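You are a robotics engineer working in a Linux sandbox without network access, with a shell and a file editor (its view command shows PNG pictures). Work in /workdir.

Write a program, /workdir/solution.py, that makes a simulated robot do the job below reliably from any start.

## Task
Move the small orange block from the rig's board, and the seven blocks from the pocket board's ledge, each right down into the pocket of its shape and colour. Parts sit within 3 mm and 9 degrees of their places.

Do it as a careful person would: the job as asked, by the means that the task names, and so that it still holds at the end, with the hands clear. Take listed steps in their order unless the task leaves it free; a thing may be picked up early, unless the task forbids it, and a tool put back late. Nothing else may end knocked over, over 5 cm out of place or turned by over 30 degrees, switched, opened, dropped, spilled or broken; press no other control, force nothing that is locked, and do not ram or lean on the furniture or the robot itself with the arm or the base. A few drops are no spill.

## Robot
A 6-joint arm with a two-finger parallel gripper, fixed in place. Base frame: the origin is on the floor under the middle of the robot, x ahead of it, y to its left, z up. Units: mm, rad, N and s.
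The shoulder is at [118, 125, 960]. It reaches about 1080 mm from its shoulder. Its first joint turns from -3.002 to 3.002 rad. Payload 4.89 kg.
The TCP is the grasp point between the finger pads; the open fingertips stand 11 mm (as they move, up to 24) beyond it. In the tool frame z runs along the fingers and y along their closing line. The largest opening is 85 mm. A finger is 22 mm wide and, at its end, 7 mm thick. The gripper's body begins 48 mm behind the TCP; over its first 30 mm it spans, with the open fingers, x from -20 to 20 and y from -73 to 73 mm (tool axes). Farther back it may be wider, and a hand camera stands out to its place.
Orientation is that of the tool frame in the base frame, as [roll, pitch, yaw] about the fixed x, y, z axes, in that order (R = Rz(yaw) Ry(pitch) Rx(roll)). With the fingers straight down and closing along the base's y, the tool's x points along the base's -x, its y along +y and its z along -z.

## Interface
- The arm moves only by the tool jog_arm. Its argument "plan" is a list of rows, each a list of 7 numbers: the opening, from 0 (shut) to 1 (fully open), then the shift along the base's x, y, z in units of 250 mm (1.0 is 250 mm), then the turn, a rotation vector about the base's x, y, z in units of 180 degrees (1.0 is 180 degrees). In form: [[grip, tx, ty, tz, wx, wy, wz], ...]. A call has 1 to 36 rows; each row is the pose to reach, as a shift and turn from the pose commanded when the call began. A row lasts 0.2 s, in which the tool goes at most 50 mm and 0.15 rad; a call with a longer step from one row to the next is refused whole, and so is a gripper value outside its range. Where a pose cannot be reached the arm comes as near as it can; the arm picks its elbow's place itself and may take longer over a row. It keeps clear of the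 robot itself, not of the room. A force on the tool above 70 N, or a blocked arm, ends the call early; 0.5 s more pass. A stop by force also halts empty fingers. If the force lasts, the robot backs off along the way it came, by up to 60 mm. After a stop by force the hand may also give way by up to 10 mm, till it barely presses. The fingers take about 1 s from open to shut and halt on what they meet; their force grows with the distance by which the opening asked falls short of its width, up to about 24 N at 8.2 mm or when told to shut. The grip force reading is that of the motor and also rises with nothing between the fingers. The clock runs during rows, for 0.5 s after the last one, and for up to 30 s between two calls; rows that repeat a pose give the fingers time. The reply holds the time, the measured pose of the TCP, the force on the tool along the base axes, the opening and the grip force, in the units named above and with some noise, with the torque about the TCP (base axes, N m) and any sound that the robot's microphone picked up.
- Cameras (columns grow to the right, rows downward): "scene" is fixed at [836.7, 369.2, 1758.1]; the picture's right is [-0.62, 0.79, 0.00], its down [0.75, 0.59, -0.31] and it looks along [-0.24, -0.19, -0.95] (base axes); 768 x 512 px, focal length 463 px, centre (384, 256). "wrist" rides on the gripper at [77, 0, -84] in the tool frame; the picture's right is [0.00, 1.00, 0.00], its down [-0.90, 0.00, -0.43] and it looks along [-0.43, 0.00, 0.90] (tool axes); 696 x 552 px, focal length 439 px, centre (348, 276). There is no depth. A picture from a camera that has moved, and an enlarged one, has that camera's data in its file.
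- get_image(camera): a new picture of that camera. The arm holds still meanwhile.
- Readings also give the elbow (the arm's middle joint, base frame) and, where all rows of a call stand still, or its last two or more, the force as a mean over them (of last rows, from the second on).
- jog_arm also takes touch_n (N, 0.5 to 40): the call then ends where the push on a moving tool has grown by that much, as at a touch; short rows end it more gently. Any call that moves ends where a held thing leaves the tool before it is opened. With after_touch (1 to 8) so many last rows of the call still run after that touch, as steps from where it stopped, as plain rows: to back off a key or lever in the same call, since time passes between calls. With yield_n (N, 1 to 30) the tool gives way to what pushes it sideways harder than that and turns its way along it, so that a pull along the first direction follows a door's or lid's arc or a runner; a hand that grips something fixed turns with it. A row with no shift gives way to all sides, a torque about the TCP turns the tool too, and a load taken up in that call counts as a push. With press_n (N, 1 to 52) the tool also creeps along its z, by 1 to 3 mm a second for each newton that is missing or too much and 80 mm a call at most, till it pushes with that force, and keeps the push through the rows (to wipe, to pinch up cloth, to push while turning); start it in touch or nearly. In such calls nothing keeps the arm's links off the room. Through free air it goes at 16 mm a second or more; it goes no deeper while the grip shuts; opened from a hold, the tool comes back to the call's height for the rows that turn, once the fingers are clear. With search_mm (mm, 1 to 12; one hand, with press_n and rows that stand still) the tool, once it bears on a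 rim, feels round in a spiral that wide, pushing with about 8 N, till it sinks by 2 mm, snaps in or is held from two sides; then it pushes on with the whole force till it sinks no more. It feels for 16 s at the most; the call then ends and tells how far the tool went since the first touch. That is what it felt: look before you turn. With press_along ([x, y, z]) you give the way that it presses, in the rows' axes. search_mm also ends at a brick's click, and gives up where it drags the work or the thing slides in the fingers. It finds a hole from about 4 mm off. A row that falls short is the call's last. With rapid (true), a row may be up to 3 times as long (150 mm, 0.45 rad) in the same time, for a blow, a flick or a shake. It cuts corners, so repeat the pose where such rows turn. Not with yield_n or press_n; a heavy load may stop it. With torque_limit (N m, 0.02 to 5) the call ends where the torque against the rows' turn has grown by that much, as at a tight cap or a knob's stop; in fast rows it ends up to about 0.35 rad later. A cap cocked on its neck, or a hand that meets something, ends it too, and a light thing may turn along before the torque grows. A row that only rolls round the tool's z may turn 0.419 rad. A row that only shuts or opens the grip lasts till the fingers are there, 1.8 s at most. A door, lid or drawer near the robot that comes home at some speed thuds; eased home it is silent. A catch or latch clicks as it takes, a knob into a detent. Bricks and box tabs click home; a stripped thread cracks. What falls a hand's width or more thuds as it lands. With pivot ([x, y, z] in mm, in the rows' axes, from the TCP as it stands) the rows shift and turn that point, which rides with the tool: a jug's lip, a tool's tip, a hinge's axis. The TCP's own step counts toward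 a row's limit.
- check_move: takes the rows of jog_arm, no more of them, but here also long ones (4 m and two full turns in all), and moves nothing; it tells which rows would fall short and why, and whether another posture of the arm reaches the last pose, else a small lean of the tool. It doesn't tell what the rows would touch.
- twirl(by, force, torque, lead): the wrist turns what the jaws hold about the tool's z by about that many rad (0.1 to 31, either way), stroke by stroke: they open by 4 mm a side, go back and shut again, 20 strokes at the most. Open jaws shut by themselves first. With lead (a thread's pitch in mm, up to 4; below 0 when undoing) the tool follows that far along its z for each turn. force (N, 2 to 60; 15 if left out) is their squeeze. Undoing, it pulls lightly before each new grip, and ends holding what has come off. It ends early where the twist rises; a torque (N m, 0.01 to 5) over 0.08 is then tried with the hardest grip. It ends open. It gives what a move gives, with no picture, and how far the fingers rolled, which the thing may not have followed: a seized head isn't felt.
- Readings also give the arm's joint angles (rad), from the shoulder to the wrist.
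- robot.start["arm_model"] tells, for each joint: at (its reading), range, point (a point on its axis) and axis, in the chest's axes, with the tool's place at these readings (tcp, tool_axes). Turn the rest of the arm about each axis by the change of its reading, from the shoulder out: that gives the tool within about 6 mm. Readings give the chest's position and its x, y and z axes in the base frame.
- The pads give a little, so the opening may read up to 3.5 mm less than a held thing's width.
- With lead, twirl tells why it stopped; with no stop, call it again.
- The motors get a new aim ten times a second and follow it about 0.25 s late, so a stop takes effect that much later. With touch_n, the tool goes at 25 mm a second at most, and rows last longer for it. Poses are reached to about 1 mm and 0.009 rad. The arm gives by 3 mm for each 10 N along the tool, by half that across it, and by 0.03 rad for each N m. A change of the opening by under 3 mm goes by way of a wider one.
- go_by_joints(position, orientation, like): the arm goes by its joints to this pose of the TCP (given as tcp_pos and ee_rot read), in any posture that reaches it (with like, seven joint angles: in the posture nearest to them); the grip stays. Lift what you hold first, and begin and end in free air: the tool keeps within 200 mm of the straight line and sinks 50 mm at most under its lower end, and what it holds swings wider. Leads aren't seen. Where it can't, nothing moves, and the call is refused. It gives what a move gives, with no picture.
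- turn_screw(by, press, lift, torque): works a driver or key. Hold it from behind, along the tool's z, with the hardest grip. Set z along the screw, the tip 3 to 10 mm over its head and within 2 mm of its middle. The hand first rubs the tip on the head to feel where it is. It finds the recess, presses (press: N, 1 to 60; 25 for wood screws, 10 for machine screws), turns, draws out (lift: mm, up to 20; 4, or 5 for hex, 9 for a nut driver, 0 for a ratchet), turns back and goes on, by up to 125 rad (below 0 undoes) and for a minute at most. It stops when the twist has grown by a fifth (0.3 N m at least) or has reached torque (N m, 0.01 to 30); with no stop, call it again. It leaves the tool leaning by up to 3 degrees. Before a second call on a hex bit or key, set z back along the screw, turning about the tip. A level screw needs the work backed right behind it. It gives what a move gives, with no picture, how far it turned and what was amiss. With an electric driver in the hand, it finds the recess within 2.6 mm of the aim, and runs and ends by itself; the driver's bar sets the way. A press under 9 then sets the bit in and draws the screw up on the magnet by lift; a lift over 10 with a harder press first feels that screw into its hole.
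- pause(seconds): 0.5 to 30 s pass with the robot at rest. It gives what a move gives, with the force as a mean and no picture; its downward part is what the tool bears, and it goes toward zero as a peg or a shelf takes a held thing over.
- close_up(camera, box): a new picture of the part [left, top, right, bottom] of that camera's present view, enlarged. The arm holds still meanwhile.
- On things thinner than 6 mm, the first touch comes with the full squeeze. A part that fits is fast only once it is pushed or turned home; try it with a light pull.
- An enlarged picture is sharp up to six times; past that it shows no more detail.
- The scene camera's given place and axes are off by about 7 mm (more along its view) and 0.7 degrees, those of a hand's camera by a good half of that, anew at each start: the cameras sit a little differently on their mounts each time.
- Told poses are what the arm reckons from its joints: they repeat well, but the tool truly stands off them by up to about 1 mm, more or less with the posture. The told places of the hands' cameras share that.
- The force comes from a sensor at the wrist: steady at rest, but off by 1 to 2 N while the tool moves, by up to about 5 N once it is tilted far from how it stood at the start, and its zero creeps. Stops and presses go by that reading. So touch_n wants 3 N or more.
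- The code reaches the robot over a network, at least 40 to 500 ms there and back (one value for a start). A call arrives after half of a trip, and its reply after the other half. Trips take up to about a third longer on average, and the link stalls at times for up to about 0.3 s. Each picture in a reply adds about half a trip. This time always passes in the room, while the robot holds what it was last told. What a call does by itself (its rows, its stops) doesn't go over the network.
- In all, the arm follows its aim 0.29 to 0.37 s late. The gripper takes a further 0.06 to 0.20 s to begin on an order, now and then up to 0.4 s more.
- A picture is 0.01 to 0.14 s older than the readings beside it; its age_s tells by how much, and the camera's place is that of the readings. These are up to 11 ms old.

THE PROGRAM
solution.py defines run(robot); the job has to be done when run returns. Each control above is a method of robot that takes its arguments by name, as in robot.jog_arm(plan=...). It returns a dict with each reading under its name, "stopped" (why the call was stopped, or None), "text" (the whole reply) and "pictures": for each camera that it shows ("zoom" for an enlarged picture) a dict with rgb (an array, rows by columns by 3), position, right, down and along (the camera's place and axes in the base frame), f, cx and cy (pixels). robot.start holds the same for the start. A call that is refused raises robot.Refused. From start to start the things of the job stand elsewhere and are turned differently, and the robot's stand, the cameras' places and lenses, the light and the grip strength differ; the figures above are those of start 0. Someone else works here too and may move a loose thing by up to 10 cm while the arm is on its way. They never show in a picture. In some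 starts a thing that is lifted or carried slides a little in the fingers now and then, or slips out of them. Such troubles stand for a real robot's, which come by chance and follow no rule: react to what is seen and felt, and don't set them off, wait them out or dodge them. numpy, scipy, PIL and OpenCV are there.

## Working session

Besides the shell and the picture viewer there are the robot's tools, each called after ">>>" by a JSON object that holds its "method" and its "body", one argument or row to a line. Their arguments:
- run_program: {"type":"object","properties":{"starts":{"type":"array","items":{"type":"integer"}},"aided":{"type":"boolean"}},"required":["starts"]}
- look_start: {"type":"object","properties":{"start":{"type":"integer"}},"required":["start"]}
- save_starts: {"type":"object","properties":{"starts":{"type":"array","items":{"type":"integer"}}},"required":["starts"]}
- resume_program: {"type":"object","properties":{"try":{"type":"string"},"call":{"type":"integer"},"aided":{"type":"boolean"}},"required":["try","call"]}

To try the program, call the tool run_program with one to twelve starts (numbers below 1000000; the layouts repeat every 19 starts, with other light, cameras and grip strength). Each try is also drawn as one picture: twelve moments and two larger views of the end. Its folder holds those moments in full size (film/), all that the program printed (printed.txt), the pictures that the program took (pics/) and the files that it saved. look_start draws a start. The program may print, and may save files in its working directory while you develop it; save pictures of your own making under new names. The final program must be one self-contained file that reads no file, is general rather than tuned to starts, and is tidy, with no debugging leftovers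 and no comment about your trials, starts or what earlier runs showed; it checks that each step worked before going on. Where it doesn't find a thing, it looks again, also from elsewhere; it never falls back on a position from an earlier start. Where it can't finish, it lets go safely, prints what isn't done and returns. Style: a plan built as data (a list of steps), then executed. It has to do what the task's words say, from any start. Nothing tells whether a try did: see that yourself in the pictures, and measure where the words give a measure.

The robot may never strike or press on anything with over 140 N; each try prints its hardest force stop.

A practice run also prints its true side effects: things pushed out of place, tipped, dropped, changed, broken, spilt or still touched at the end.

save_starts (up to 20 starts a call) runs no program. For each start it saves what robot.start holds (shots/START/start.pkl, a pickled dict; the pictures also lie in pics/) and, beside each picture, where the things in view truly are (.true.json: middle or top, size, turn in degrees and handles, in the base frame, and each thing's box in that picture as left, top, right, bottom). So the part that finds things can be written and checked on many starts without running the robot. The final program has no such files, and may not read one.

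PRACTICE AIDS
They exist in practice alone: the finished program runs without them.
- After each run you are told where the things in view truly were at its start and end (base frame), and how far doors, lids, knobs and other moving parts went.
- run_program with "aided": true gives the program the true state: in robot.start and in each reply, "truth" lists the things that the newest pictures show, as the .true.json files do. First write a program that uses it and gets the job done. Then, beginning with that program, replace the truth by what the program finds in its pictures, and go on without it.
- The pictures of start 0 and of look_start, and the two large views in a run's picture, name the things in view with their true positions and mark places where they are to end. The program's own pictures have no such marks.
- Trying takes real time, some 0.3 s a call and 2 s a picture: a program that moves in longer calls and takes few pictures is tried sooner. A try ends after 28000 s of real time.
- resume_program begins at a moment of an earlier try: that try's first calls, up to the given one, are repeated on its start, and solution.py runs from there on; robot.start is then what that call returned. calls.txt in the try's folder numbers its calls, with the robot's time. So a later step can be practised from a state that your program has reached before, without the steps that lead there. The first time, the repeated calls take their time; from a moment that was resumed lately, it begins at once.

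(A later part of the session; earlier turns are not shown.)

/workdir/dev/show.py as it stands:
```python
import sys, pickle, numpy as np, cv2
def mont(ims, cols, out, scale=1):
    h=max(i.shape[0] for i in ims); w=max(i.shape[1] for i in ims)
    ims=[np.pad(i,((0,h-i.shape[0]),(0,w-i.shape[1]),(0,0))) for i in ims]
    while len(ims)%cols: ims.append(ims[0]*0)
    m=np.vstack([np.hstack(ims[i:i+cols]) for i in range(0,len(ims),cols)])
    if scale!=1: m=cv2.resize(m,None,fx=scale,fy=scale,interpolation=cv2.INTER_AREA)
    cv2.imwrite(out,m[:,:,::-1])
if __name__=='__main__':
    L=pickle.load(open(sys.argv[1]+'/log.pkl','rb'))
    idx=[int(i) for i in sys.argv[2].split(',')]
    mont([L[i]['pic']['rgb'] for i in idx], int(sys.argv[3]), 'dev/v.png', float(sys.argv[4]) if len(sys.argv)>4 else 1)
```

```bash
cd /workdir; cat src/a_geom.py src/b_parts.py src/c_board.py
```

```text
import numpy as np
import cv2
from scipy.optimize import least_squares
from scipy.spatial.transform import Rotation

UP = np.array([0.0, 0.0, 1.0])
deg = np.radians


# ---------------------------------------------------------------- geometry

def unit(v):
    v = np.asarray(v, float)
    return v / np.maximum(np.linalg.norm(v, axis=-1, keepdims=True), 1e-12)


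def turn(w):
    return cv2.Rodrigues(np.asarray(w, float))[0]


def rotvec(R):
    return Rotation.from_matrix(R).as_rotvec()


def pose(R=None, p=(0, 0, 0)):
    T = np.eye(4)
    T[:3, :3] = np.eye(3) if R is None else R
    T[:3, 3] = p
    return T


def flat_pose(x, y, z, yaw):
    return pose(turn(UP * yaw), (x, y, z))


def shifted(T, by):
    return pose(T[:3, :3], T[:3, 3] + by)


def nudged(T, d):
    """T shifted by d[:3] and turned about its own origin by d[3:]."""
    return pose(turn(d[3:]) @ T[:3, :3], T[:3, 3] + d[:3])


def inv(T):
    return pose(T[:3, :3].T, -T[:3, :3].T @ T[:3, 3])


def apply(T, X):
    return np.asarray(X, float) @ T[:3, :3].T + T[:3, 3]


def yaw_of(T):
    return np.arctan2(T[1, 0], T[0, 0])


def angle(a, b):
    return np.arccos(np.clip(np.dot(a, b), -1, 1))


def level(points, z=0.0):
    points = np.asarray(points, float)
    return np.concatenate([points[..., :2], np.full(points.shape[:-1] + (1,), z)], -1)


def side_normals(outline):
    d = np.roll(outline, -1, 0) - outline
    return unit(np.column_stack([d[:, 1], -d[:, 0]]))


def grown(outline, by):
    """A convex outline with each side moved outward."""
    n = side_normals(outline)
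    m = np.roll(n, 1, 0)
    return outline + by * (n + m) / (1 + np.sum(n * m, 1, keepdims=True))


def arc(radius, first, last, count):
    a = deg(np.linspace(first, last, count))
    return radius * np.column_stack([np.cos(a), np.sin(a)])


def rectangle(x0, x1, y0, y1):
    return np.array([(x0, y0), (x1, y0), (x1, y1), (x0, y1)], float)


def pieces(a, b, spacing):
    """Midpoints and vectors of the equal pieces of the segment from a to b."""
    n = max(1, round(np.linalg.norm(b - a) / spacing))
    return a + np.outer((np.arange(n) + 0.5) / n, b - a), np.tile((b - a) / n, (n, 1))


class Solid:
    """A convex prism: an outline in the xy plane of the frame T, between two heights."""

    def __init__(self, name, T, outline, low, high):
        outline = np.array(outline, float)
        self.name = name
        self.corners = apply(T, np.vstack([level(outline, low), level(outline, high)]))
        self.normals = np.vstack([level(side_normals(outline)), UP, -UP]) @ T[:3, :3].T
        self.offsets = (self.corners @ self.normals.T).max(0)
        self.low, self.high = self.corners.min(0), self.corners.max(0)

    def gaps(self, points):
        """Never more than the points' true distances; negative inside."""
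        return (points @ self.normals.T - self.offsets).max(-1)

    def hides(self, eye, points):
        """Which of the points it hides from the eye."""
        rate, room = (points - eye) @ self.normals.T, self.offsets - self.normals @ eye
        part = room / np.where(np.abs(rate) < 1e-9, 1e-9, rate)
        enter = np.where(rate < 0, part, 0).max(-1).clip(0)
        leave = np.where(rate >= 0, part, 1).min(-1).clip(None, 1)
        return enter < leave - 1e-3


# ---------------------------------------------------------------- the parts
# The board's frame: origin in the middle of its top, x along it, y away from the ledge.

HEIGHT, BEVEL = 27.0, 0.7
POCKET_DEPTH, RIM_WIDTH, LEAD_IN = 12.0, 4.0, 1.2
TABLE_Z, LEDGE_Z, RIG_Z = -17.0, -11.0, 43.0
WOOD = (175, 122, 68)


class Shape:
    """A block: a prism about its own z, and the pocket that takes it.

    grips: directions across it, in degrees, in which two pads hold it well, the best first.
    tint: the stretch that it covers in (log R/G, log G/B), counted from the board's wood.
    """

    def __init__(self, name, outline, symmetry, grips, pocket, paint, tint):
        self.name, self.symmetry, self.grips, self.paint = name, symmetry, deg(grips), paint
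        self.outline, self.tint = np.array(outline, float), tint
        self.pocket = flat_pose(pocket[0], pocket[1], 0, deg(pocket[2]))
        self.seat = shifted(self.pocket, UP * (HEIGHT / 2 - POCKET_DEPTH))
        self.corners = np.vstack([level(self.outline, z) for z in (-HEIGHT / 2, HEIGHT / 2)])
        self.normals = np.vstack([level(side_normals(self.outline)), -UP, UP])
        self.offsets = (self.corners @ self.normals.T).max(0)
        self.twins = [flat_pose(0, 0, 0, 2 * np.pi * k / symmetry) for k in range(symmetry)]

    def edges(self, spacing):
        """Pieces of its edges: middles, vectors, the faces to their left and right, and which are sharp."""
        n, rows = len(self.outline), []
        for i in range(n):
            j = (i + 1) % n
            for a, b, left, right in ((i, j, i, n), (n + i, n + j, n + 1, i), (j, n + j, i, j)):
                sharp = self.normals[left] @ self.normals[right] < 0.9
                middles, vectors = pieces(self.corners[a], self.corners[b], spacing)
                rows += [(m, v, left, right, sharp) for m, v in zip(middles, vectors)]
        return [np.array(column) for column in zip(*rows)]

    def solid(self, T):
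        return Solid(self.name, T, self.outline, -HEIGHT / 2, HEIGHT / 2)

    def bottom(self, T):
        return apply(T, self.corners)[:, 2].min()


SHAPES = [
    Shape("orange", rectangle(-11, 11, -11, 11), 4, [0, 90],
          (-28, 26, 0), (200, 105, 35), [(0.26, 0.55), (0.38, 1.4)]),
    Shape("green", arc(14, 0, 300, 6), 6, [30, 90, 150],
          (28, -26, 15), (60, 105, 50), [(-1.0, 0.08), (-0.72, 0.22)]),
    Shape("blue", arc(13, 0, 345, 24), 24, np.arange(7.5, 180, 15),
          (84, 26, 0), (65, 75, 110), [(-0.45, -0.66), (-0.8, -0.95)]),
    Shape("red", rectangle(-16, 16, -7, 7), 2, [90, 0],
          (-84, -26, 55), (160, 55, 35), [(0.55, -0.27), (0.85, -0.12)]),
    Shape("yellow", [(18, 0), (0, 11.5), (-18, 0), (0, -11.5)], 2, [57.4, 122.6],
          (28, 26, -30), (180, 130, 40), [(-0.15, 0.55), (-0.03, 1.2)]),
    Shape("purple", [(-11, -13), (11, -13), (11, 4), (0, 15), (-11, 4)], 1, [0, 90],
          (84, -26, 90), (95, 55, 90), [(0.17, -0.9), (0.1, -1.17)]),
    Shape("white", [(-16, -9), (16, -9), (8, 9), (-8, 9)], 1, [90],
          (-84, 26, 180), (200, 160, 115), None),
    Shape("pink", arc(15, -19.47, 199.47, 15) - (0, 5), 1, [90, 0],
          (-28, -26, -60), (180, 90, 85), [(0.18, -0.68), (0.35, -0.5)]),
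]
PLAIN_TINT = [(-0.32, -0.44), (0.04, 0.12)]


# ---------------------------------------------------------------- pictures

def sample(image, uv):
    out = cv2.remap(image, uv.reshape(len(uv), -1, 2).astype(np.float32), None, cv2.INTER_LINEAR,
                    borderMode=cv2.BORDER_REPLICATE)
    return out.reshape(uv.shape[:-1] + image.shape[2:])


class View:
    """A picture with its camera; mount corrects the camera's told place."""

    def __init__(self, picture, mount=np.eye(4)):
        self.rgb, self.f = picture["rgb"], float(picture["f"])
        self.centre = np.array([picture["cx"], picture["cy"]]) - 0.5
        self.size = np.array(self.rgb.shape[1::-1])
        u, _, v = np.linalg.svd(np.column_stack([picture["right"], picture["down"], picture["along"]]))
        self.told = pose(u @ v, picture["position"])
        self.T = self.told @ mount
        self.log = np.log(self.rgb.astype(np.float32) + 10)

    @property
    def eye(self):
        return self.T[:3, 3]

    def project(self, X, T=None):
        T = self.T if T is None else T
        Y = (np.asarray(X) - T[:3, 3]) @ T[:3, :3]
        return self.centre + self.f * Y[..., :2] / np.maximum(Y[..., 2:], 1.0)

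    def ray(self, uv):
        return unit(level((np.asarray(uv) - self.centre) / self.f, 1.0) @ self.T[:3, :3].T)

    def at_height(self, uv, z):
        ray = self.ray(uv)
        return self.eye + ray * (z - self.eye[2]) / np.minimum(ray[..., 2:], -1e-3)

    def scale(self, X):
        """Pixels to the millimetre at the point X."""
        return self.f / max((X - self.eye) @ self.T[:3, 2], 1.0)

    def shows(self, uv, margin=3):
        return np.all((uv > margin) & (uv < self.size - 1 - margin), -1)

    def from_above(self, T, width, height, step):
        """The plane z = 0 of the frame T, as seen from straight above."""
        x, y = np.meshgrid(*[(np.arange(int(n / step)) + 0.5) * step - n / 2 for n in (width, height)])
        image = cv2.GaussianBlur(self.rgb, (0, 0), max(0.3, 0.4 * step * self.scale(T[:3, 3])))
        return cv2.remap(image, self.project(apply(T, np.stack([x, y, 0 * x], -1))).astype(np.float32), None,
                         cv2.INTER_LINEAR)


def peaks(strength, offsets):
    """The place, between the samples, and the height of each row's maximum."""
    rows = np.arange(len(strength))
    i = np.clip(strength.argmax(1), 1, len(offsets) - 2)
    a, b, c = strength[rows, i - 1], strength[rows, i], strength[rows, i + 1]
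    part = np.clip((a - c) / np.minimum(2 * (a - 2 * b + c), -1e-9), -1, 1)
    return offsets[i] + part * (offsets[1] - offsets[0]), b


# ---------------------------------------------------------------- the pocket board

def board_drawing(step):
    size, fine = np.array([220, 100]), 4
    image = np.full((*(size[::-1] / step).astype(int) * fine, 3), WOOD, np.uint8)
    for shape in SHAPES:
        for width, colour in ((RIM_WIDTH, shape.paint), (LEAD_IN, [v // 2 for v in WOOD])):
            xy = apply(shape.pocket, level(grown(shape.outline, width)))[:, :2]
            pixels = xy / step * fine + np.array(image.shape[1::-1]) / 2 - 0.5
            cv2.fillPoly(image, [np.round(pixels * 16).astype(np.int32)], colour, shift=4)
    return cv2.resize(image, None, fx=1 / fine, fy=1 / fine, interpolation=cv2.INTER_AREA)


def match_board(view, near, width, height, step):
    """The best place for the board's drawing in a patch round the pose near, and its likeness."""
    drawing = board_drawing(step)
    likeness = cv2.matchTemplate(view.from_above(near, width, height, step), drawing, cv2.TM_CCOEFF_NORMED)
    _, best, _, corner = cv2.minMaxLoc(np.nan_to_num(likeness, posinf=0))
    middle = (np.array(corner) + np.array(drawing.shape[1::-1]) / 2) * step - (width / 2, height / 2)
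    return best, near @ pose(None, (*middle, 0))


def search_board(view, heights):
    """Looks for the board in the whole picture, at any turn and at these heights."""
    def attempt(middle, z, yaw, span, step):
        return match_board(view, flat_pose(*view.at_height(middle, z)[:2], z, yaw), span, span, step)

    found = [attempt(view.centre, z, yaw, 1400, 4.0) for z in heights for yaw in deg(np.arange(0, 360, 6))]
    found = sorted(found, key=lambda f: -f[0])[:6]
    found = [attempt(view.project(T[:3, 3]), T[2, 3] + dz, yaw_of(T) + turned, 280, 2.0)
             for _, T in found for dz in range(-40, 41, 20) for turned in deg(np.arange(-4, 4.1, 2))]
    return max(found, key=lambda f: f[0])


def rim_marks():
    """Points on the outer edges of the painted rims, the way outward, and the step in colour there."""
    points, outward, steps = [], [], []
    for shape in SHAPES:
        ring = apply(shape.pocket, level(grown(shape.outline, RIM_WIDTH)))
        for a, b in zip(ring, np.roll(ring, -1, 0)):
            middles, along = pieces(a, b, 2.5)
            inner = slice(1, -1) if len(middles) > 3 else slice(None)
            points += list(middles[inner])
            outward += list(np.cross(unit(along[inner]), UP))
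        steps += [np.log(np.add(WOOD, 10) / np.add(shape.paint, 10))] * (len(points) - len(steps))
    return np.array(points), np.array(outward), np.array(steps)


RIM_POINTS, RIM_OUTWARD, RIM_STEPS = rim_marks()


def rim_edges(view, board, reach):
    """The rim marks that the picture shows: board points, pixels, and normals in mm a pixel."""
    uv = view.project(apply(board, RIM_POINTS))
    along = unit(view.project(apply(board, RIM_POINTS + np.cross(UP, RIM_OUTWARD))) - uv)
    across = along[:, ::-1] * (1, -1)
    scale = np.sum((view.project(apply(board, RIM_POINTS + RIM_OUTWARD)) - uv) * across, 1, keepdims=True)
    offsets = np.arange(-reach, reach + 0.01, 0.1)
    image = cv2.GaussianBlur(view.log, (0, 0), max(0.6, 0.2 * np.median(np.abs(scale))))
    colours = sample(image, uv[:, None] + offsets[:, None] * (across * scale)[:, None])
    profile = np.einsum("psc,pc->ps", colours, RIM_STEPS / np.sum(RIM_STEPS ** 2, 1, keepdims=True))
    offset, step = peaks(profile[:, 6:] - profile[:, :-6], offsets[3:-3])
    good = (step > 0.12) & (step < 1.5) & view.shows(uv)
    return RIM_POINTS[good], (uv + offset[:, None] * across * scale)[good], (across / scale)[good]


def rim_errors(view, camera, board, edges):
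    points, pixels, normals = edges
    return np.sum((view.project(apply(board, points), camera) - pixels) * normals, 1)


def trace_rims(view, board):
    """Follows the rims from a rough pose of the board; gives the edges that agree, or None."""
    for reach in (4.0, 2.5, 1.2):
        edges = rim_edges(view, board, reach)
        if len(edges[0]) < 0.3 * len(RIM_POINTS):
            return None
        fit = least_squares(lambda d: rim_errors(view, view.T, nudged(board, d), edges), np.zeros(6),
                            loss="cauchy", f_scale=reach / 8, x_scale=[1, 1, 1, 0.01, 0.01, 0.01])
        board = nudged(board, fit.x)
    good = np.abs(fit.fun) < 0.35
    return tuple(part[good] for part in edges) if good.sum() > 0.45 * len(RIM_POINTS) else None


def calibrate(sightings, board):
    """The hand camera's mount and the board's pose from (view, edges) pairs, and the typical error."""
    def errors(x):
        mount, T = nudged(np.eye(4), x[:6]), flat_pose(*x[6:])
        return np.concatenate([rim_errors(view, view.told @ mount, T, edges) for view, edges in sightings])

    fit = least_squares(errors, [0] * 6 + [*board[:3, 3], yaw_of(board)], loss="soft_l1", f_scale=0.3,
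                        x_scale="jac")
    return nudged(np.eye(4), fit.x[:6]), flat_pose(*fit.x[6:]), np.median(np.abs(fit.fun))
```

```bash
cd /workdir; cat src/d_blocks.py src/e_kin.py src/f_world.py src/g_arm.py
```

```text
# ---------------------------------------------------------------- blocks in pictures

OPPONENTS = np.array([[1, -1, 0], [0, 1, -1], [1 / 3, 1 / 3, 1 / 3]], np.float32)
CONTRAST = OPPONENTS * np.array([[1.2], [0.8], [1.0]], np.float32)


def tint_distance(tints, stretch):
    a, b = np.array(stretch, np.float32)
    part = np.clip((tints - a) @ (b - a) / np.sum((b - a) ** 2), 0, 1)
    return np.linalg.norm(tints - a - part[..., None] * (b - a), axis=-1)


def colour_votes(log, wood, scale):
    """For each block a map from -1 (not its colour) to 1 (its colour); scale is in pixels a millimetre."""
    tints = (log - wood) @ OPPONENTS[:2].T
    distances = np.array([tint_distance(tints, shape.tint or PLAIN_TINT) for shape in SHAPES])
    votes = {}
    for i, shape in enumerate(SHAPES):
        others = np.minimum(np.delete(distances, i, 0).min(0), 0.45)
        votes[shape.name] = np.tanh((others - distances[i]) / 0.1)
    blue = log[..., 2]
    small = cv2.resize((blue * 45).astype(np.uint8), None, fx=0.4 / scale, fy=0.4 / scale,
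                       interpolation=cv2.INTER_AREA)
    ground = cv2.resize(cv2.medianBlur(cv2.copyMakeBorder(small, *[16] * 4, cv2.BORDER_REFLECT), 33)[16:-16, 16:-16],
                        blue.shape[::-1]) / np.float32(45)
    pale = np.minimum(np.tanh((blue - ground - 0.15) / 0.1), np.tanh((-0.12 - tints[..., 1]) / 0.05))
    votes["white"] = np.minimum(votes["white"], np.maximum(pale, -0.15))
    return votes


def colour_spots(view, wood, z):
    """Block-sized patches of each block's colour as (pixel, area in square mm), for things at the height z."""
    scale = view.scale(view.at_height(view.centre, z))
    votes = colour_votes(cv2.GaussianBlur(view.log, (0, 0), 1.0), wood, scale)
    disc = cv2.getStructuringElement(cv2.MORPH_ELLIPSE, (int(6 * scale) | 1,) * 2)
    spots = {}
    for name, vote in votes.items():
        _, _, stats, middles = cv2.connectedComponentsWithStats(
            cv2.morphologyEx((vote > 0.3).astype(np.uint8), cv2.MORPH_OPEN, disc))
        areas = [s[cv2.CC_STAT_AREA] / view.scale(view.at_height(m, z)) ** 2 for s, m in zip(stats, middles)]
        spots[name] = [(m, a) for m, a in zip(middles[1:], areas[1:]) if 90 < a < 2600]
    return spots


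class Evidence:
    """What one picture says about one block near a point. The solids may hide parts of it."""

    SCALE, SIZE = 2.0, 192

    def __init__(self, view, shape, near, wood, solids=()):
        self.view, self.shape = view, shape
        self.scale = view.scale(near)
        self.zoom = self.SCALE / self.scale
        self.origin = view.project(near) - self.SIZE / 2 / self.zoom
        grid = self.origin + np.dstack(np.meshgrid(*[np.arange(self.SIZE)] * 2)) / self.zoom
        log = sample(cv2.GaussianBlur(view.log, (0, 0), max(0.6, 0.35 * self.scale)), grid)
        front = view.eye + view.ray(grid[::2, ::2]) * (np.linalg.norm(near - view.eye) - 17)
        self.solids = [s for s in solids if s.hides(view.eye, front[::4, ::4]).any() or s.gaps(near) < 30]
        hidden = sum((s.hides(view.eye, front) for s in self.solids), np.zeros(front.shape[:2]))
        seen = (view.shows(grid) & (np.kron(hidden, np.ones((2, 2))) == 0)).astype(np.float32)
        votes = colour_votes(log, wood, self.SCALE)
        other = np.max([vote for name, vote in votes.items() if name != shape.name], 0)
        self.vote = np.maximum(votes[shape.name], np.where(other > 0, -0.3, -1)).astype(np.float32) * seen
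        lines, field = self.lines(log) * seen[..., None], self.field(self.vote)
        self.maps = {blur: np.dstack([cv2.GaussianBlur(lines, (0, 0), blur * self.SCALE) * 2.5 * blur * self.SCALE,
                                      field]).astype(np.float32) for blur in (2.2, 1.0, 0.5)}
        self.sharp = cv2.GaussianBlur(view.log @ CONTRAST.T, (0, 0), max(0.7, 0.18 * self.scale))
        self.coarse, self.fine = shape.edges(4.0), shape.edges(2.0)

    @staticmethod
    def lines(log):
        """Thin edges, each as its strength (up to 1) times the unit vector of its doubled direction."""
        image = log @ CONTRAST.T
        gx, gy = [cv2.Sobel(image, cv2.CV_32F, *d) / 8 for d in ((1, 0), (0, 1))]
        doubled = np.dstack([np.sum(gx * gx - gy * gy, -1), np.sum(2 * gx * gy, -1)])
        strength = np.linalg.norm(doubled, axis=-1)
        way = np.arctan2(doubled[..., 1], doubled[..., 0]) / 2
        grid, step = np.dstack(np.meshgrid(*map(np.arange, strength.shape))), np.dstack([np.cos(way), np.sin(way)])
        crest = (strength >= sample(strength, grid + step)) & (strength > sample(strength, grid - step))
        return doubled * (crest / (strength + 0.018 ** 2))[..., None]

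    @staticmethod
    def field(vote):
        """A vector field whose flow out of any outline is the sum of the votes inside it."""
        vote = cv2.GaussianBlur(vote, (0, 0), 1.5)
        return np.dstack([np.cumsum(vote, 1) - vote / 2, np.cumsum(vote, 0) - vote / 2]) / 2

    def middle(self):
        """The pixel in the middle of the nearest patch of the block's colour."""
        grid = np.dstack(np.meshgrid(*[np.arange(self.SIZE)] * 2))
        middle = np.full(2, self.SIZE / 2)
        for radius in (30, 24, 24):
            weight = np.maximum(self.vote, 0) * (np.linalg.norm(grid - middle, axis=-1) < radius * self.SCALE) + 1e-9
            middle = np.tensordot(weight, grid, 2) / weight.sum()
        return self.origin + middle / self.zoom

    def scores(self, R, p, blur):
        """How well each of many poses explains the picture's edges and colours."""
        middles, vectors, left, right, sharp = self.coarse
        view, camera = self.view, self.view.T[:3, :3]
        facing = np.einsum("hij,hi->hj", R, view.eye - p) @ self.shape.normals.T > self.shape.offsets
        outline = facing[:, left].astype(np.float32) - facing[:, right]
        shown = (outline != 0) | (facing[:, left] & sharp)
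        M = (camera.T @ R).astype(np.float32)
        Y = M @ middles.T.astype(np.float32) + ((p - view.eye) @ camera).astype(np.float32)[..., None]
        D = M @ vectors.T.astype(np.float32)
        xy, f = Y[:, :2] / Y[:, 2:], np.float32(view.f * self.zoom)
        dx, dy = ((D[:, :2] - xy * D[:, 2:]) * f / Y[:, 2:]).transpose(1, 0, 2)
        pixels = xy.transpose(0, 2, 1) * f + ((view.centre - self.origin) * self.zoom).astype(np.float32)
        cos2, sin2, flow_x, flow_y = sample(self.maps[blur], pixels).transpose(2, 0, 1)
        length = np.hypot(dx, dy) + 1e-6
        on_edge = np.minimum(((dy * dy - dx * dx) * cos2 - 2 * dx * dy * sin2) / length, length) - 0.25 * length
        inside = -np.sum(outline * (flow_x * dy - flow_y * dx), 1)
        return np.sum(shown * on_edge, 1) / (150 * self.SCALE) + inside / (800 * self.SCALE ** 2)

    def contour(self, T):
        """Points on the block's visible edges, bevels allowed for: points, ways along, lengths, on the outline."""
        middles, vectors, left, right, sharp = self.fine
        shape, eye = self.shape, apply(inv(T), self.view.eye)
        facing = shape.normals @ eye > shape.offsets
        a, b = shape.normals[left], shape.normals[right]
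        outline = facing[left] != facing[right]
        bevel_shown = np.sum((a + b) * (eye - middles), 1) > 0
        to_left = np.where(outline, facing[left] != bevel_shown, 0.5)[:, None]
        points = middles - BEVEL * (vectors[:, 2:] == 0) * (to_left * b + (1 - to_left) * a)
        keep = (outline | (facing[left] & sharp)) & self.view.shows(self.view.project(apply(T, points)), 8)
        for solid in self.solids:
            keep &= ~solid.hides(self.view.eye, apply(T, points) + UP * 0.7)
        return points[keep], vectors[keep], outline[keep]

    def measure(self, T, reach):
        """The picture's edges next to the contour: points, pixels, normals in mm a pixel, weights, lengths."""
        points, vectors, outline = self.contour(T)
        if len(points) == 0:
            return np.zeros((0, 3)), np.zeros((0, 2)), np.zeros((0, 2)), np.zeros(0), np.zeros(0)
        uv = self.view.project(apply(T, points))
        along = (self.view.project(apply(T, points + vectors)) - uv) / self.scale
        across = unit(along)[:, ::-1] * (1, -1)
        offsets = np.arange(-reach - 0.3, reach + 0.31, 0.1)
        probe = uv[:, None] + offsets[:, None] * across[:, None] * self.scale
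        profile = sum(sample(self.sharp, probe + k * self.scale * along[:, None]) for k in (-0.4, -0.2, 0, 0.2, 0.4))
        step = np.linalg.norm(profile[:, 6:] - profile[:, :-6], axis=-1) / 5
        offsets = offsets[3:-3]
        crest = np.pad((step[:, 1:-1] >= step[:, :-2]) & (step[:, 1:-1] >= step[:, 2:]), ((0, 0), (1, 1)))
        best = (crest * np.sqrt(step) * np.exp(-0.5 * (offsets / reach) ** 2)).argmax(1)
        offset, strength = peaks(step * (np.abs(np.arange(len(offsets)) - best[:, None]) <= 1), offsets)
        weight = crest.any(1) * strength ** 2 / (strength ** 2 + 0.04 ** 2)
        lengths = np.linalg.norm(along, axis=1) * np.where(outline, 1, 0.5)
        return points, uv + offset[:, None] * across * self.scale, across / self.scale, weight, lengths


def refine(evidence, T, prior=None, reaches=(2.0, 1.4, 1.0, 0.8)):
    """Moves the pose onto the pictures' edges. Gives it with the share of its edges that were found.

    prior: a pose, and how far off it may be along and about the base's axes.
    """
    anchor, spread = prior or (T, [20, 20, 20, 0.5, 0.5, 0.5])
    for reach in reaches:
        found = [e.measure(T, reach) for e in evidence]
        weight, lengths = [np.concatenate([f[k] for f in found]) for k in (3, 4)]

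        def errors(T):
            return np.concatenate([np.sum((e.view.project(apply(T, f[0])) - f[1]) * f[2], 1)
                                   for e, f in zip(evidence, found)])

        for _ in range(3):
            error = errors(T)
            J = np.column_stack([(errors(nudged(T, d)) - error) / 1e-4 for d in np.eye(6) * 1e-4])
            w = weight * lengths / (1 + (error / (0.25 * reach)) ** 2) / 1.0
            off = np.r_[T[:3, 3] - anchor[:3, 3], rotvec(T[:3, :3] @ anchor[:3, :3].T)]
            stiff = 1 / np.square(spread)
            T = nudged(T, -np.linalg.solve(J.T @ (J * w[:, None]) + np.diag(stiff), J.T @ (w * error) + stiff * off))
    return T, np.sum(weight * lengths * np.exp(-(errors(T) / 0.45) ** 4)) / (lengths.sum() + 5)


def all_turns(shape):
    """Turns of a block: standing, lying on each side, and a coarser net of all the rest."""
    def net(axes, step):
        spins = Rotation.from_rotvec(np.outer(np.arange(0, 2 * np.pi / shape.symmetry, deg(step)), UP)).as_matrix()
        return [turn(unit(np.cross(UP, axis)) * angle(UP, axis)) @ spin for axis in axes for spin in spins]

    height = (np.arange(90) + 0.5) / 90
    around = np.arange(90) * np.pi * (3 - np.sqrt(5))
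    axes = np.column_stack([np.sqrt(1 - height ** 2) * np.cos(around), np.sqrt(1 - height ** 2) * np.sin(around), height])
    sides = shape.normals[:max(1, len(shape.outline) // shape.symmetry)]
    lying = [turn(UP * yaw) @ np.array([UP, np.cross(UP, n), -n]) for n in sides for yaw in deg(np.arange(0, 360, 10))]
    return np.array(net([UP], 5) * 6 + lying + net(axes, 15))


def crossing(evidence, near):
    """Where the lines of sight to the block's colour meet, drawn a little toward the point near."""
    A, b = np.eye(3) * 0.004, near * 0.004
    for e in evidence:
        ray = e.view.ray(e.middle())
        across = np.eye(3) - np.outer(ray, ray)
        A, b = A + across, b + across @ e.view.eye
    return np.linalg.solve(A, b)


def search(evidence, R, p, sizes, prior=None):
    """Improves many poses by random steps of these sizes (mm), then refines the best: pose, score, edge share."""
    random = np.random.default_rng(0)
    shape = evidence[0].shape

    def scores(R, p, blur):
        total = np.concatenate([sum(e.scores(R[i:i + 2000], p[i:i + 2000], blur) for e in evidence)
                                for i in range(0, len(p), 2000)]) / len(evidence)
        if prior:
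            total -= 0.02 * np.sum(((p - prior[0][:3, 3]) / prior[1][:3]) ** 2, 1)
        return total

    def distinct(R, p, score, count):
        marks = (R @ shape.corners.T + p[..., None]).transpose(0, 2, 1) @ PROBES.T
        marks, kept = marks.max(1), []
        for i in np.argsort(-score)[:40 * count]:
            if len(kept) < count and (not kept or np.abs(marks[kept] - marks[i]).max(1).min() > 2.0):
                kept.append(i)
        return R[kept], p[kept]

    score = scores(R, p, 2.2)
    for k, size in enumerate(sizes):
        R, p = distinct(R, p, score, max(8, 60 >> (k // 2)))
        count = 1500 // len(p)
        steps = random.normal(size=(len(p), count, 6)) * size * random.random((len(p), count, 2)).repeat(3, 2)
        steps[:, 0] = 0
        turns = Rotation.from_rotvec(steps[..., 3:].reshape(-1, 3) / 14).as_matrix()
        R, p = turns @ R.repeat(count, 0), (p[:, None] + steps[..., :3]).reshape(-1, 3)
        score = scores(R, p, 2.2 if size > 2.5 else 1.0)
        best = score.reshape(-1, count).argmax(1) + np.arange(0, len(p), count)
        R, p, score = R[best], p[best], score[best]
    fits = [refine(evidence, pose(*start), prior) for start in zip(*distinct(R, p, score, 6))]
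    score = scores(np.array([T[:3, :3] for T, _ in fits]), np.array([T[:3, 3] for T, _ in fits]), 0.5)
    best = np.argmax(score + [share for _, share in fits])
    return fits[best][0], score[best], fits[best][1]


PROBES = unit([(x, y, z) for x in (-1, 0, 1) for y in (-1, 0, 1) for z in (-1, 0, 1) if x or y or z])


def fit_block(evidence, near):
    """The pose of a block that may stand, lean or lie anywhere close to the point near."""
    R = np.tile(all_turns(evidence[0].shape), (2, 1, 1))
    starts = np.array([crossing(evidence, near), near])
    p = starts[(np.arange(len(R)) >= len(R) / 2) * 1] + np.random.default_rng(0).normal(size=(len(R), 3)) * 1.5
    return search(evidence, R, p, (6, 5, 4, 3, 2.5, 2, 1.5, 1))


# ---------------------------------------------------------------- the arm's geometry

CAMERA = np.array([77.0, 0.0, -85.0])
FULL_OPENING = 85.0


def hand_turn(azimuth, pitch=0.0):
    """Fingers down with the camera toward azimuth; a positive pitch raises the camera."""
    c, s = np.cos(azimuth), np.sin(azimuth)
    return np.array([[c, s, 0], [s, -c, 0], [0, 0, -1.0]]) @ turn([0, pitch, 0])


def tip_reach(opening):
    """How far the fingertips stand beyond the TCP; they swing on parallel links."""
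    return np.sqrt(57.5 ** 2 - (opening / 2 - 5.5) ** 2) - 33.0


class Kinematics:
    """The arm in its elbow-up posture. The roll is the last joint's angle."""

    def __init__(self, start):
        model = start["arm_model"]
        points, axes = np.array(model["point"], float), np.array(model["axis"], float)
        self.base = start["chest position"] + points[0]
        self.links = sum(np.linalg.norm(np.cross(points[b] - points[a], axes[1])) for a, b in ((1, 3), (3, 4)))
        self.offset = (points[5] - points[0]) @ axes[1]
        self.neck = np.linalg.norm(np.cross(points[6] - points[5], axes[6]))
        self.length = (model["tcp"] - points[5]) @ axes[6]
        self.roll_limit = np.abs(model["range"][6]).min()

    def wrist(self, p, z):
        """The wrist's centre, the arm plane's normal and the axis of the last joint but one."""
        centre = p - self.length * z
        x, y, _ = centre - self.base
        swing = np.arctan2(y, x) - np.arcsin(min(1.0, self.offset / np.hypot(x, y)))
        side = np.array([-np.sin(swing), np.cos(swing), 0.0])
        return centre, side, unit(np.cross(z, side))

    def roll(self, T):
        zero = -self.wrist(T[:3, 3], T[:3, 2])[2]
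        return np.arctan2(np.cross(zero, T[:3, 0]) @ T[:3, 2], zero @ T[:3, 0])

    def with_roll(self, p, z, roll):
        x = turn(z * roll) @ -self.wrist(p, z)[2]
        return pose(np.column_stack([x, np.cross(z, x), z]), p)

    def joints_at_wrist(self, T):
        """The middles of the three housings at the wrist."""
        centre, side, axis = self.wrist(T[:3, 3], T[:3, 2])
        return np.array([centre, centre - self.neck * axis, centre - self.neck * axis - self.offset * side])

    def reaches(self, T, spare=12.0, spare_roll=0.1):
        side = self.wrist(T[:3, 3], T[:3, 2])[1]
        stretch = np.linalg.norm(self.joints_at_wrist(T)[2] - self.base)
        return (250 < stretch < self.links - spare and abs(side @ T[:3, 2]) < 0.88
                and abs(self.roll(T)) < self.roll_limit - spare_roll)

    def between(self, A, B, part):
        """A pose on the straight way from A to B that keeps the last joint in its range."""
        mix = lambda a, b: a + part * (b - a)
        return self.with_roll(mix(A[:3, 3], B[:3, 3]), unit(mix(A[:3, 2], B[:3, 2])),
                              mix(self.roll(A), self.roll(B)))

    def inward(self, p):
        """The azimuth from the point p to the robot."""
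        return np.arctan2(self.base[1] - p[1], self.base[0] - p[0])


# ---------------------------------------------------------------- what stands on the bench

def bench(board):
    """The pocket board and the fittings round it."""
    def box(name, x0, x1, y0, y1, low, high):
        return Solid(name, board, rectangle(x0, x1, y0, y1), low, high)

    def tray(x0, x1, y0, y1):
        walls = [(x0, x0 + 3, y0, y1), (x1 - 3, x1, y0, y1), (x0, x1, y0, y0 + 3), (x0, x1, y1 - 3, y1)]
        return [box("tray", x0, x1, y0, y1, TABLE_Z - 5, TABLE_Z + 2)] + [box("wall", *w, TABLE_Z, 11) for w in walls]

    sideways = board @ pose(np.array([[0, 0, 1], [1, 0, 0], [0, 1, 0.0]]))
    return [
        box("table", -900, 900, -305, 500, TABLE_Z - 40, TABLE_Z),
        box("ledge", -276, 108, -104, -52, TABLE_Z, LEDGE_Z),
        box("board", -112, 112, -52, 52, TABLE_Z, 0),
        *tray(-204, -130, -36, 73), *tray(-281, -207, -36, 73),
        box("scale", 125, 292, -32, 190, TABLE_Z, 3),
        box("goods", -560, -410, -110, 10, TABLE_Z, 8),
        box("console", -800, -540, 30, 230, TABLE_Z, 75),
        box("gauges", 350, 640, -50, 10, TABLE_Z, 25),
        box("rig", -420, -61, 94, 382, RIG_Z - 5, RIG_Z),
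        box("plinth", -395, -175, 100, 370, TABLE_Z, RIG_Z),
        box("plate", -252, -109, 190, 280, RIG_Z, 55),
        box("loom", -160, -85, 225, 370, RIG_Z, 75),
        box("light box", -420, -255, 110, 380, RIG_Z, 70),
        Solid("chute", sideways, [(97, 43), (104, 43), (160, 100), (153, 109), (95, 47)], -261, -177),
        box("mast", -520, -400, 150, 380, RIG_Z, 470),
        box("boom", -460, -300, 150, 340, 345, 470),
    ]


# ---------------------------------------------------------------- moving and looking

class Trouble(Exception):
    """A step did not go as planned."""


class Arm:
    def __init__(self, robot):
        self.robot, self.reading = robot, robot.start
        self.kinematics = Kinematics(robot.start)
        self.opening = min(FULL_OPENING, robot.start["width"])
        self.aim = self.T
        self.mount = np.eye(4)

    @property
    def T(self):
        return pose(Rotation.from_euler("xyz", self.reading["ee_rot"]).as_matrix(), self.reading["tcp_pos"])

    def send(self, poses, **options):
        """Runs one row for each pose; tells whether the call ran to its end."""
        rows = [[self.opening / FULL_OPENING, *(T[:3, 3] - self.aim[:3, 3]) / 250,
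                 *rotvec(T[:3, :3] @ self.aim[:3, :3].T) / np.pi] for T in poses]
        self.reading = self.robot.jog_arm(plan=np.array(rows).tolist(), **options)
        self.aim = self.T if self.reading["stopped"] else poses[-1]
        return not self.reading["stopped"]

    def route(self, goals, step):
        path = [self.aim]
        for goal in goals:
            start = path[-1]
            count = max(1, int(np.ceil(np.linalg.norm(goal[:3, 3] - start[:3, 3]) / step)))
            while True:
                leg = [self.kinematics.between(start, goal, k / count) for k in range(count + 1)]
                if all(np.linalg.norm(rotvec(a[:3, :3].T @ b[:3, :3])) < 0.14 for a, b in zip(leg, leg[1:])):
                    break
                count += 1
            path += leg[1:] + leg[-1:]
        return path[1:]

    def move(self, *goals, step=45.0):
        """Straight moves through free air, with a short halt at each goal."""
        path = self.route(goals, step)
        for first in range(0, len(path), 20):
            if not self.send(path[first:first + 20]):
                raise Trouble("a move was stopped: " + self.reading["stopped"])

    def grip(self, opening):
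        self.opening = float(np.clip(opening, 0, FULL_OPENING))
        self.send([self.aim] * 2)
        return self.reading["width"]
```

```bash
cd /workdir; cat dev/lib.py dev/t6.py dev/t8.py dev/e3.py
```

```text
import pickle, time, glob, sys, json, os
sys.path.insert(0,'/workdir/dev')
from show import mont
for _f in sorted(glob.glob('/workdir/src/*.py')): exec(compile(open(_f).read(),_f,'exec'))
np.set_printoptions(suppress=True, precision=2, linewidth=170)
DATA={1:'runs/005_start1',**{s:f'runs/006_start{s}' for s in (17,2,5,8,9,11,16,18,13,10)}}
def load(s): return pickle.load(open('/workdir/'+DATA[s]+'/log.pkl','rb'))
from lib import *
def draw(v,solids,k=1):
    im=np.clip(255*(v.rgb/255.)**.7,0,255).astype(np.uint8)
    im=cv2.resize(im,None,fx=k,fy=k,interpolation=cv2.INTER_CUBIC)
    for s in solids:
        n=len(s.corners)//2
        for i in range(n):
            for a,b in ((i,(i+1)%n),(n+i,n+(i+1)%n),(i,n+i)):
                P=np.linspace(s.corners[a],s.corners[b],30); ok=(P-v.eye)@v.T[:3,2]>20
                uv=(v.project(P[ok])+.5)*k-.5
                if len(uv)>1: cv2.polylines(im,[np.round(np.clip(uv,-5000,5000)*8).astype(np.int32)],False,(0,255,255) if a>=n else (0,120,255),1,cv2.LINE_AA,shift=3)
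    return im
if __name__=='__main__':
    D=pickle.load(open('runs/007_start13/log.pkl','rb')); L=D['log']; B=D['board']
    S=[s for s in bench(B) if s.name not in('tray',)]
    ims=[draw(View(L[i]['pic'],D['mount']),S) for i in (5,6,7)]
    D=load(9); ims.append(draw(View(D['log'][7]['pic'],D['mount']),bench(D['board'])))
    D=load(16); ims.append(draw(View(D['log'][6]['pic'],D['mount']),bench(D['board'])))
    d=pickle.load(open('shots/10/start.pkl','rb')); v=View(d['pictures']['scene']); ims.append(draw(v,bench(search_board(v,[777])[1]@flat_pose(0,0,0,deg(1)))))
    mont(ims,3,'dev/v.png',.85)
from lib import *
def wood_of(D):
    v=View(D['log'][1]['pic'],D['mount']); rng=np.random.default_rng(0)
    return np.median(sample(v.log,v.project(apply(D['board'],level(rng.uniform((-100,-5),(100,5),(200,2)))))),0)
def overlay(e,T,size=260):
    v=e.view; c=v.project(T[:3,3]); k=size/(60*e.scale)
    M=np.array([[k,0,size/2-k*c[0]],[0,k,size/2-k*c[1]]])
    im=cv2.warpAffine(np.clip(255*(v.rgb/255.)**.7,0,255).astype(np.uint8),M,(size,size),flags=cv2.INTER_AREA)
    for p in v.project(apply(T,e.contour(T)[0])): cv2.circle(im,tuple(np.round((M@[*p,1])*8).astype(int)),6,(255,255,255),-1,cv2.LINE_AA,3)
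    return im
if __name__=='__main__':
  ims=[]
  for s in [int(a) for a in sys.argv[1:]] or DATA:
    D=load(s); wood=wood_of(D); out=[]
    for sh in SHAPES:
        t=[t for t in D['truth'] if sh.name in t['name'] and 'block' in t['name']][0]
        t0=time.time()
        near=np.array(t['centre'])+np.random.default_rng(s).normal(0,4,3)
        ev=[Evidence(View(l['pic'],D['mount']),sh,near,wood) for l in D['log'] if l['tag']==sh.name]
        T,score,share=fit_block(ev,near)
        lo,hi=sh.corners.min(0),sh.corners.max(0)
        c=apply(T,(lo+hi)/2); tilt=np.degrees(angle(abs(T[2,2])*1,1))
        bad=np.linalg.norm(c-t['centre'])>3 or abs(tilt-t['tilt'])>3
        out.append(f"{sh.name[:3]} {np.linalg.norm(c-t['centre']):.1f} t{tilt:.0f}/{t['tilt']} {score:.2f} {share:.2f}"+('!!' if bad else ''))
        if bad or t['tilt'] or (sh.name=='white' and len(sys.argv)>1): ims+=[overlay(e,T) for e in ev]
    print(s,' | '.join(out),f'{time.time()-t0:.1f}s')
  mont(ims[:36],6,'dev/v.png')
import pickle, time
LOG = []
def run(robot):
    np.set_printoptions(suppress=True, precision=3)
    a = Arm(robot); k = a.kinematics
    rng = np.random.default_rng(1)
    def snap(tag, target=None, zoom=3):
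        if target is None: o = robot.get_image(camera='wrist')
        else:
            Y = apply(inv(a.T), target) - CAMERA
            z = Y @ [-.43, 0, .903]; u = 348 + 439 * Y[1] / z; v = 276 + 439 * (Y @ [-.903, 0, -.43]) / z
            u = np.clip(u, 348 / zoom, 696 - 348 / zoom); v = np.clip(v, 276 / zoom, 552 - 276 / zoom)
            o = robot.close_up(camera='wrist', box=[int(u - 348 / zoom), int(v - 276 / zoom), int(u + 348 / zoom), int(v + 276 / zoom)])
        pic = list(o['pictures'].values())[0]
        LOG.append(dict(tag=tag, pic=pic, T=a.T, truth=o.get('truth'), target=target))
        return View(pic, a.mount)
    def sight(target, az, slant, dist, pitch=0):
        for p in np.arange(pitch, -51, -5):
            sl = max(slant, deg(15 - p))
            eye = target + dist * np.array([np.sin(sl) * np.cos(az), np.sin(sl) * np.sin(az), np.cos(sl)])
            R = hand_turn(az, deg(p)); T = pose(R, eye - R @ CAMERA)
            if k.reaches(T): return T
        print('no reach', target)
    m, B = search_board(View(robot.start['pictures']['scene']), [700, 780, 860])
    az = yaw_of(B) - np.pi / 2
    a.move(sight(B[:3, 3], az, deg(20), 260)); v = snap('find')
    m, B = max((match_board(v, shifted(nudged(B, [0, 0, 0, 0, 0, da]), UP * dz), 320, 200, 2.0) for dz in range(-40, 41, 5) for da in deg([-3, -1.5, 0, 1.5, 3])), key=lambda f: f[0])
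    S = []
    for da, slant, pitch, dist in ((0, 43, -25, 240), (80, 24, 0, 220), (0, 8, 20, 220), (-80, 24, 0, 220)):
        T = sight(B[:3, 3], az + deg(da), deg(slant), dist, pitch)
        a.move(T); v = snap('cal'); m, Bi = match_board(v, B, 280, 160, 1.0)
        e = trace_rims(v, Bi); e is None and print('no rims', m)
        if e is not None: S.append((v, e))
    a.mount, B, err = calibrate(S, B)
    print('mount', a.mount[:3, 3], np.degrees(rotvec(a.mount[:3, :3])), 'board', B[:3, 3], np.degrees(yaw_of(B)), err)
    for x, y, z in ((-150, -140, -17), (60, -140, -17), (-50, 130, 43)):
        a.move(sight(apply(B, [x, y, z]), az, deg(25), 330 if z < 0 else 260, 5)); snap('survey')
    truth = {t['name']: t for t in robot.start['truth']}
    for sh in SHAPES:
        t = [t for n, t in truth.items() if sh.name in n and 'block' in n][0]
        c = np.array(t['centre']) + rng.normal(0, 2, 3)
        az = k.inward(c)
        for i, da in enumerate((-30, 30)):
            T = sight(c, az + deg(da), deg(30), 180)
            a.move(T); snap(sh.name, c)
            if sh.name == 'orange': snap('rig')
    a.move(shifted(a.aim, UP * 60))
    pickle.dump(dict(log=LOG, mount=a.mount, board=B, truth=robot.start['truth']), open('log.pkl', 'wb'))
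    if abs(robot.start['tcp_pos'][0] - -9999) < 1:
        T = pose(hand_turn(az), apply(B, [0, 0, 100]))
        def err(T): return (a.T[:3, 3] - T[:3, 3]), rotvec(a.T[:3, :3] @ T[:3, :3].T) * 1000
        for i in range(5):
            G = nudged(T, [*rng.uniform(-40, 40, 3), 0, 0, rng.uniform(-.5, .5)])
            a.move(G); print('move', *err(G))
            for j in range(3):
                a.send([G @ inv(a.T) @ a.aim] * 2); print('   fix', *err(G))
            for j in range(3):
                G = shifted(G, -UP * 8); a.send([shifted(a.aim, -UP * 8)] * 2); print('   down', *err(G))
```

```bash
cd /workdir; python dev/t8.py 5 8 2 16; cat dev/show.py; cat shots/5/pics/*scene*.true.json | head -c 3500
```

```text
5 ora 1.0 t0/0 1.47 0.89 | gre 1.0 t1/0 1.41 0.86 | blu 1.1 t1/0 1.30 0.91 | red 0.9 t1/0 1.34 0.87 | yel 1.1 t1/0 1.32 0.91 | pur 1.5 t89/90 1.37 0.95 | whi 1.2 t1/0 0.91 0.90 | pin 0.8 t89/90 1.65 0.96 0.4s
8 ora 1.8 t1/0 1.50 0.91 | gre 1.5 t1/0 1.41 0.92 | blu 1.8 t1/0 1.10 0.93 | red 1.9 t1/0 1.54 0.93 | yel 1.6 t2/0 1.22 0.96 | pur 1.3 t1/0 1.08 0.91 | whi 1.4 t90/90 0.71 0.84 | pin 2.0 t1/0 1.48 0.92 0.4s
2 ora 2.0 t0/0 1.49 0.88 | gre 1.5 t0/0 1.44 0.84 | blu 1.4 t1/0 1.18 0.89 | red 1.1 t16/16 1.27 0.91 | yel 2.0 t1/0 1.35 0.90 | pur 1.4 t1/0 1.40 0.91 | whi 2.2 t1/0 1.02 0.85 | pin 1.5 t26/28 1.73 0.91 0.5s
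16 ora 1.3 t1/0 1.42 0.81 | gre 1.3 t1/0 1.33 0.90 | blu 1.2 t0/0 1.02 0.87 | red 1.7 t1/0 1.44 0.90 | yel 1.3 t1/0 1.23 0.91 | pur 1.3 t1/0 1.09 0.92 | whi 1.3 t89/90 1.41 0.92 | pin 1.2 t1/0 1.44 0.94 0.4s
import sys, pickle, numpy as np, cv2
def mont(ims, cols, out, scale=1):
    h=max(i.shape[0] for i in ims); w=max(i.shape[1] for i in ims)
    ims=[np.pad(i,((0,h-i.shape[0]),(0,w-i.shape[1]),(0,0))) for i in ims]
    while len(ims)%cols: ims.append(ims[0]*0)
    m=np.vstack([np.hstack(ims[i:i+cols]) for i in range(0,len(ims),cols)])
    if scale!=1: m=cv2.resize(m,None,fx=scale,fy=scale,interpolation=cv2.INTER_AREA)
    cv2.imwrite(out,m[:,:,::-1])
if __name__=='__main__':
    L=pickle.load(open(sys.argv[1]+'/log.pkl','rb'))
    idx=[int(i) for i in sys.argv[2].split(',')]
    mont([L[i]['pic']['rgb'] for i in idx], int(sys.argv[3]), 'dev/v.png', float(sys.argv[4]) if len(sys.argv)>4 else 1)
{"time_s": 0.0, "things": [{"name": "small orange block", "centre": [790.0, 595.0, 833.0], "size": [22.0, 22.0, 27.0], "yaw": -130.0, "tilt": 0, "foot_top_z": [820.0, 847.0], "box": [553, 179, 581, 206]}, {"name": "green six-sided block", "centre": [462.0, 483.0, 773.0], "size": [28.0, 24.0, 27.0], "yaw": -115.0, "tilt": 0, "foot_top_z": [760.0, 787.0], "box": [297, 183, 317, 207]}, {"name": "blue round block", "centre": [590.0, 477.0, 773.0], "size": [26.0, 26.0, 27.0], "yaw": -106.0, "tilt": 0, "foot_top_z": [760.0, 787.0], "box": [381, 220, 401, 242]}, {"name": "red oblong block", "centre": [551.0, 381.0, 773.0], "size": [32.0, 14.0, 27.0], "yaw": 46.0, "tilt": 0, "foot_top_z": [760.0, 787.0], "box": [326, 274, 352, 296]}, {"name": "yellow diamond block", "centre": [600.0, 362.0, 773.0], "size": [36.0, 23.0, 27.0], "yaw": -9.0, "tilt": 0, "foot_top_z": [760.0, 787.0], "box":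 [356, 302, 379, 319]}, {"name": "purple five-sided block", "centre": [682.0, 383.0, 770.0], "size": [22.0, 28.0, 27.0], "yaw": 108.0, "tilt": 90, "foot_top_z": [752.0, 788.0], "box": [419, 305, 440, 327]}, {"name": "white tapered block", "centre": [746.0, 378.0, 779.0], "size": [32.0, 18.0, 27.0], "yaw": 40.0, "tilt": 0, "foot_top_z": [766.0, 793.0], "box": [464, 329, 489, 349]}, {"name": "pink half-round block", "centre": [746.0, 310.0, 770.0], "size": [30.0, 20.0, 27.0], "yaw": 136.0, "tilt": 90, "foot_top_z": [756.0, 785.0], "box": [443, 374, 470, 403]}]}
```

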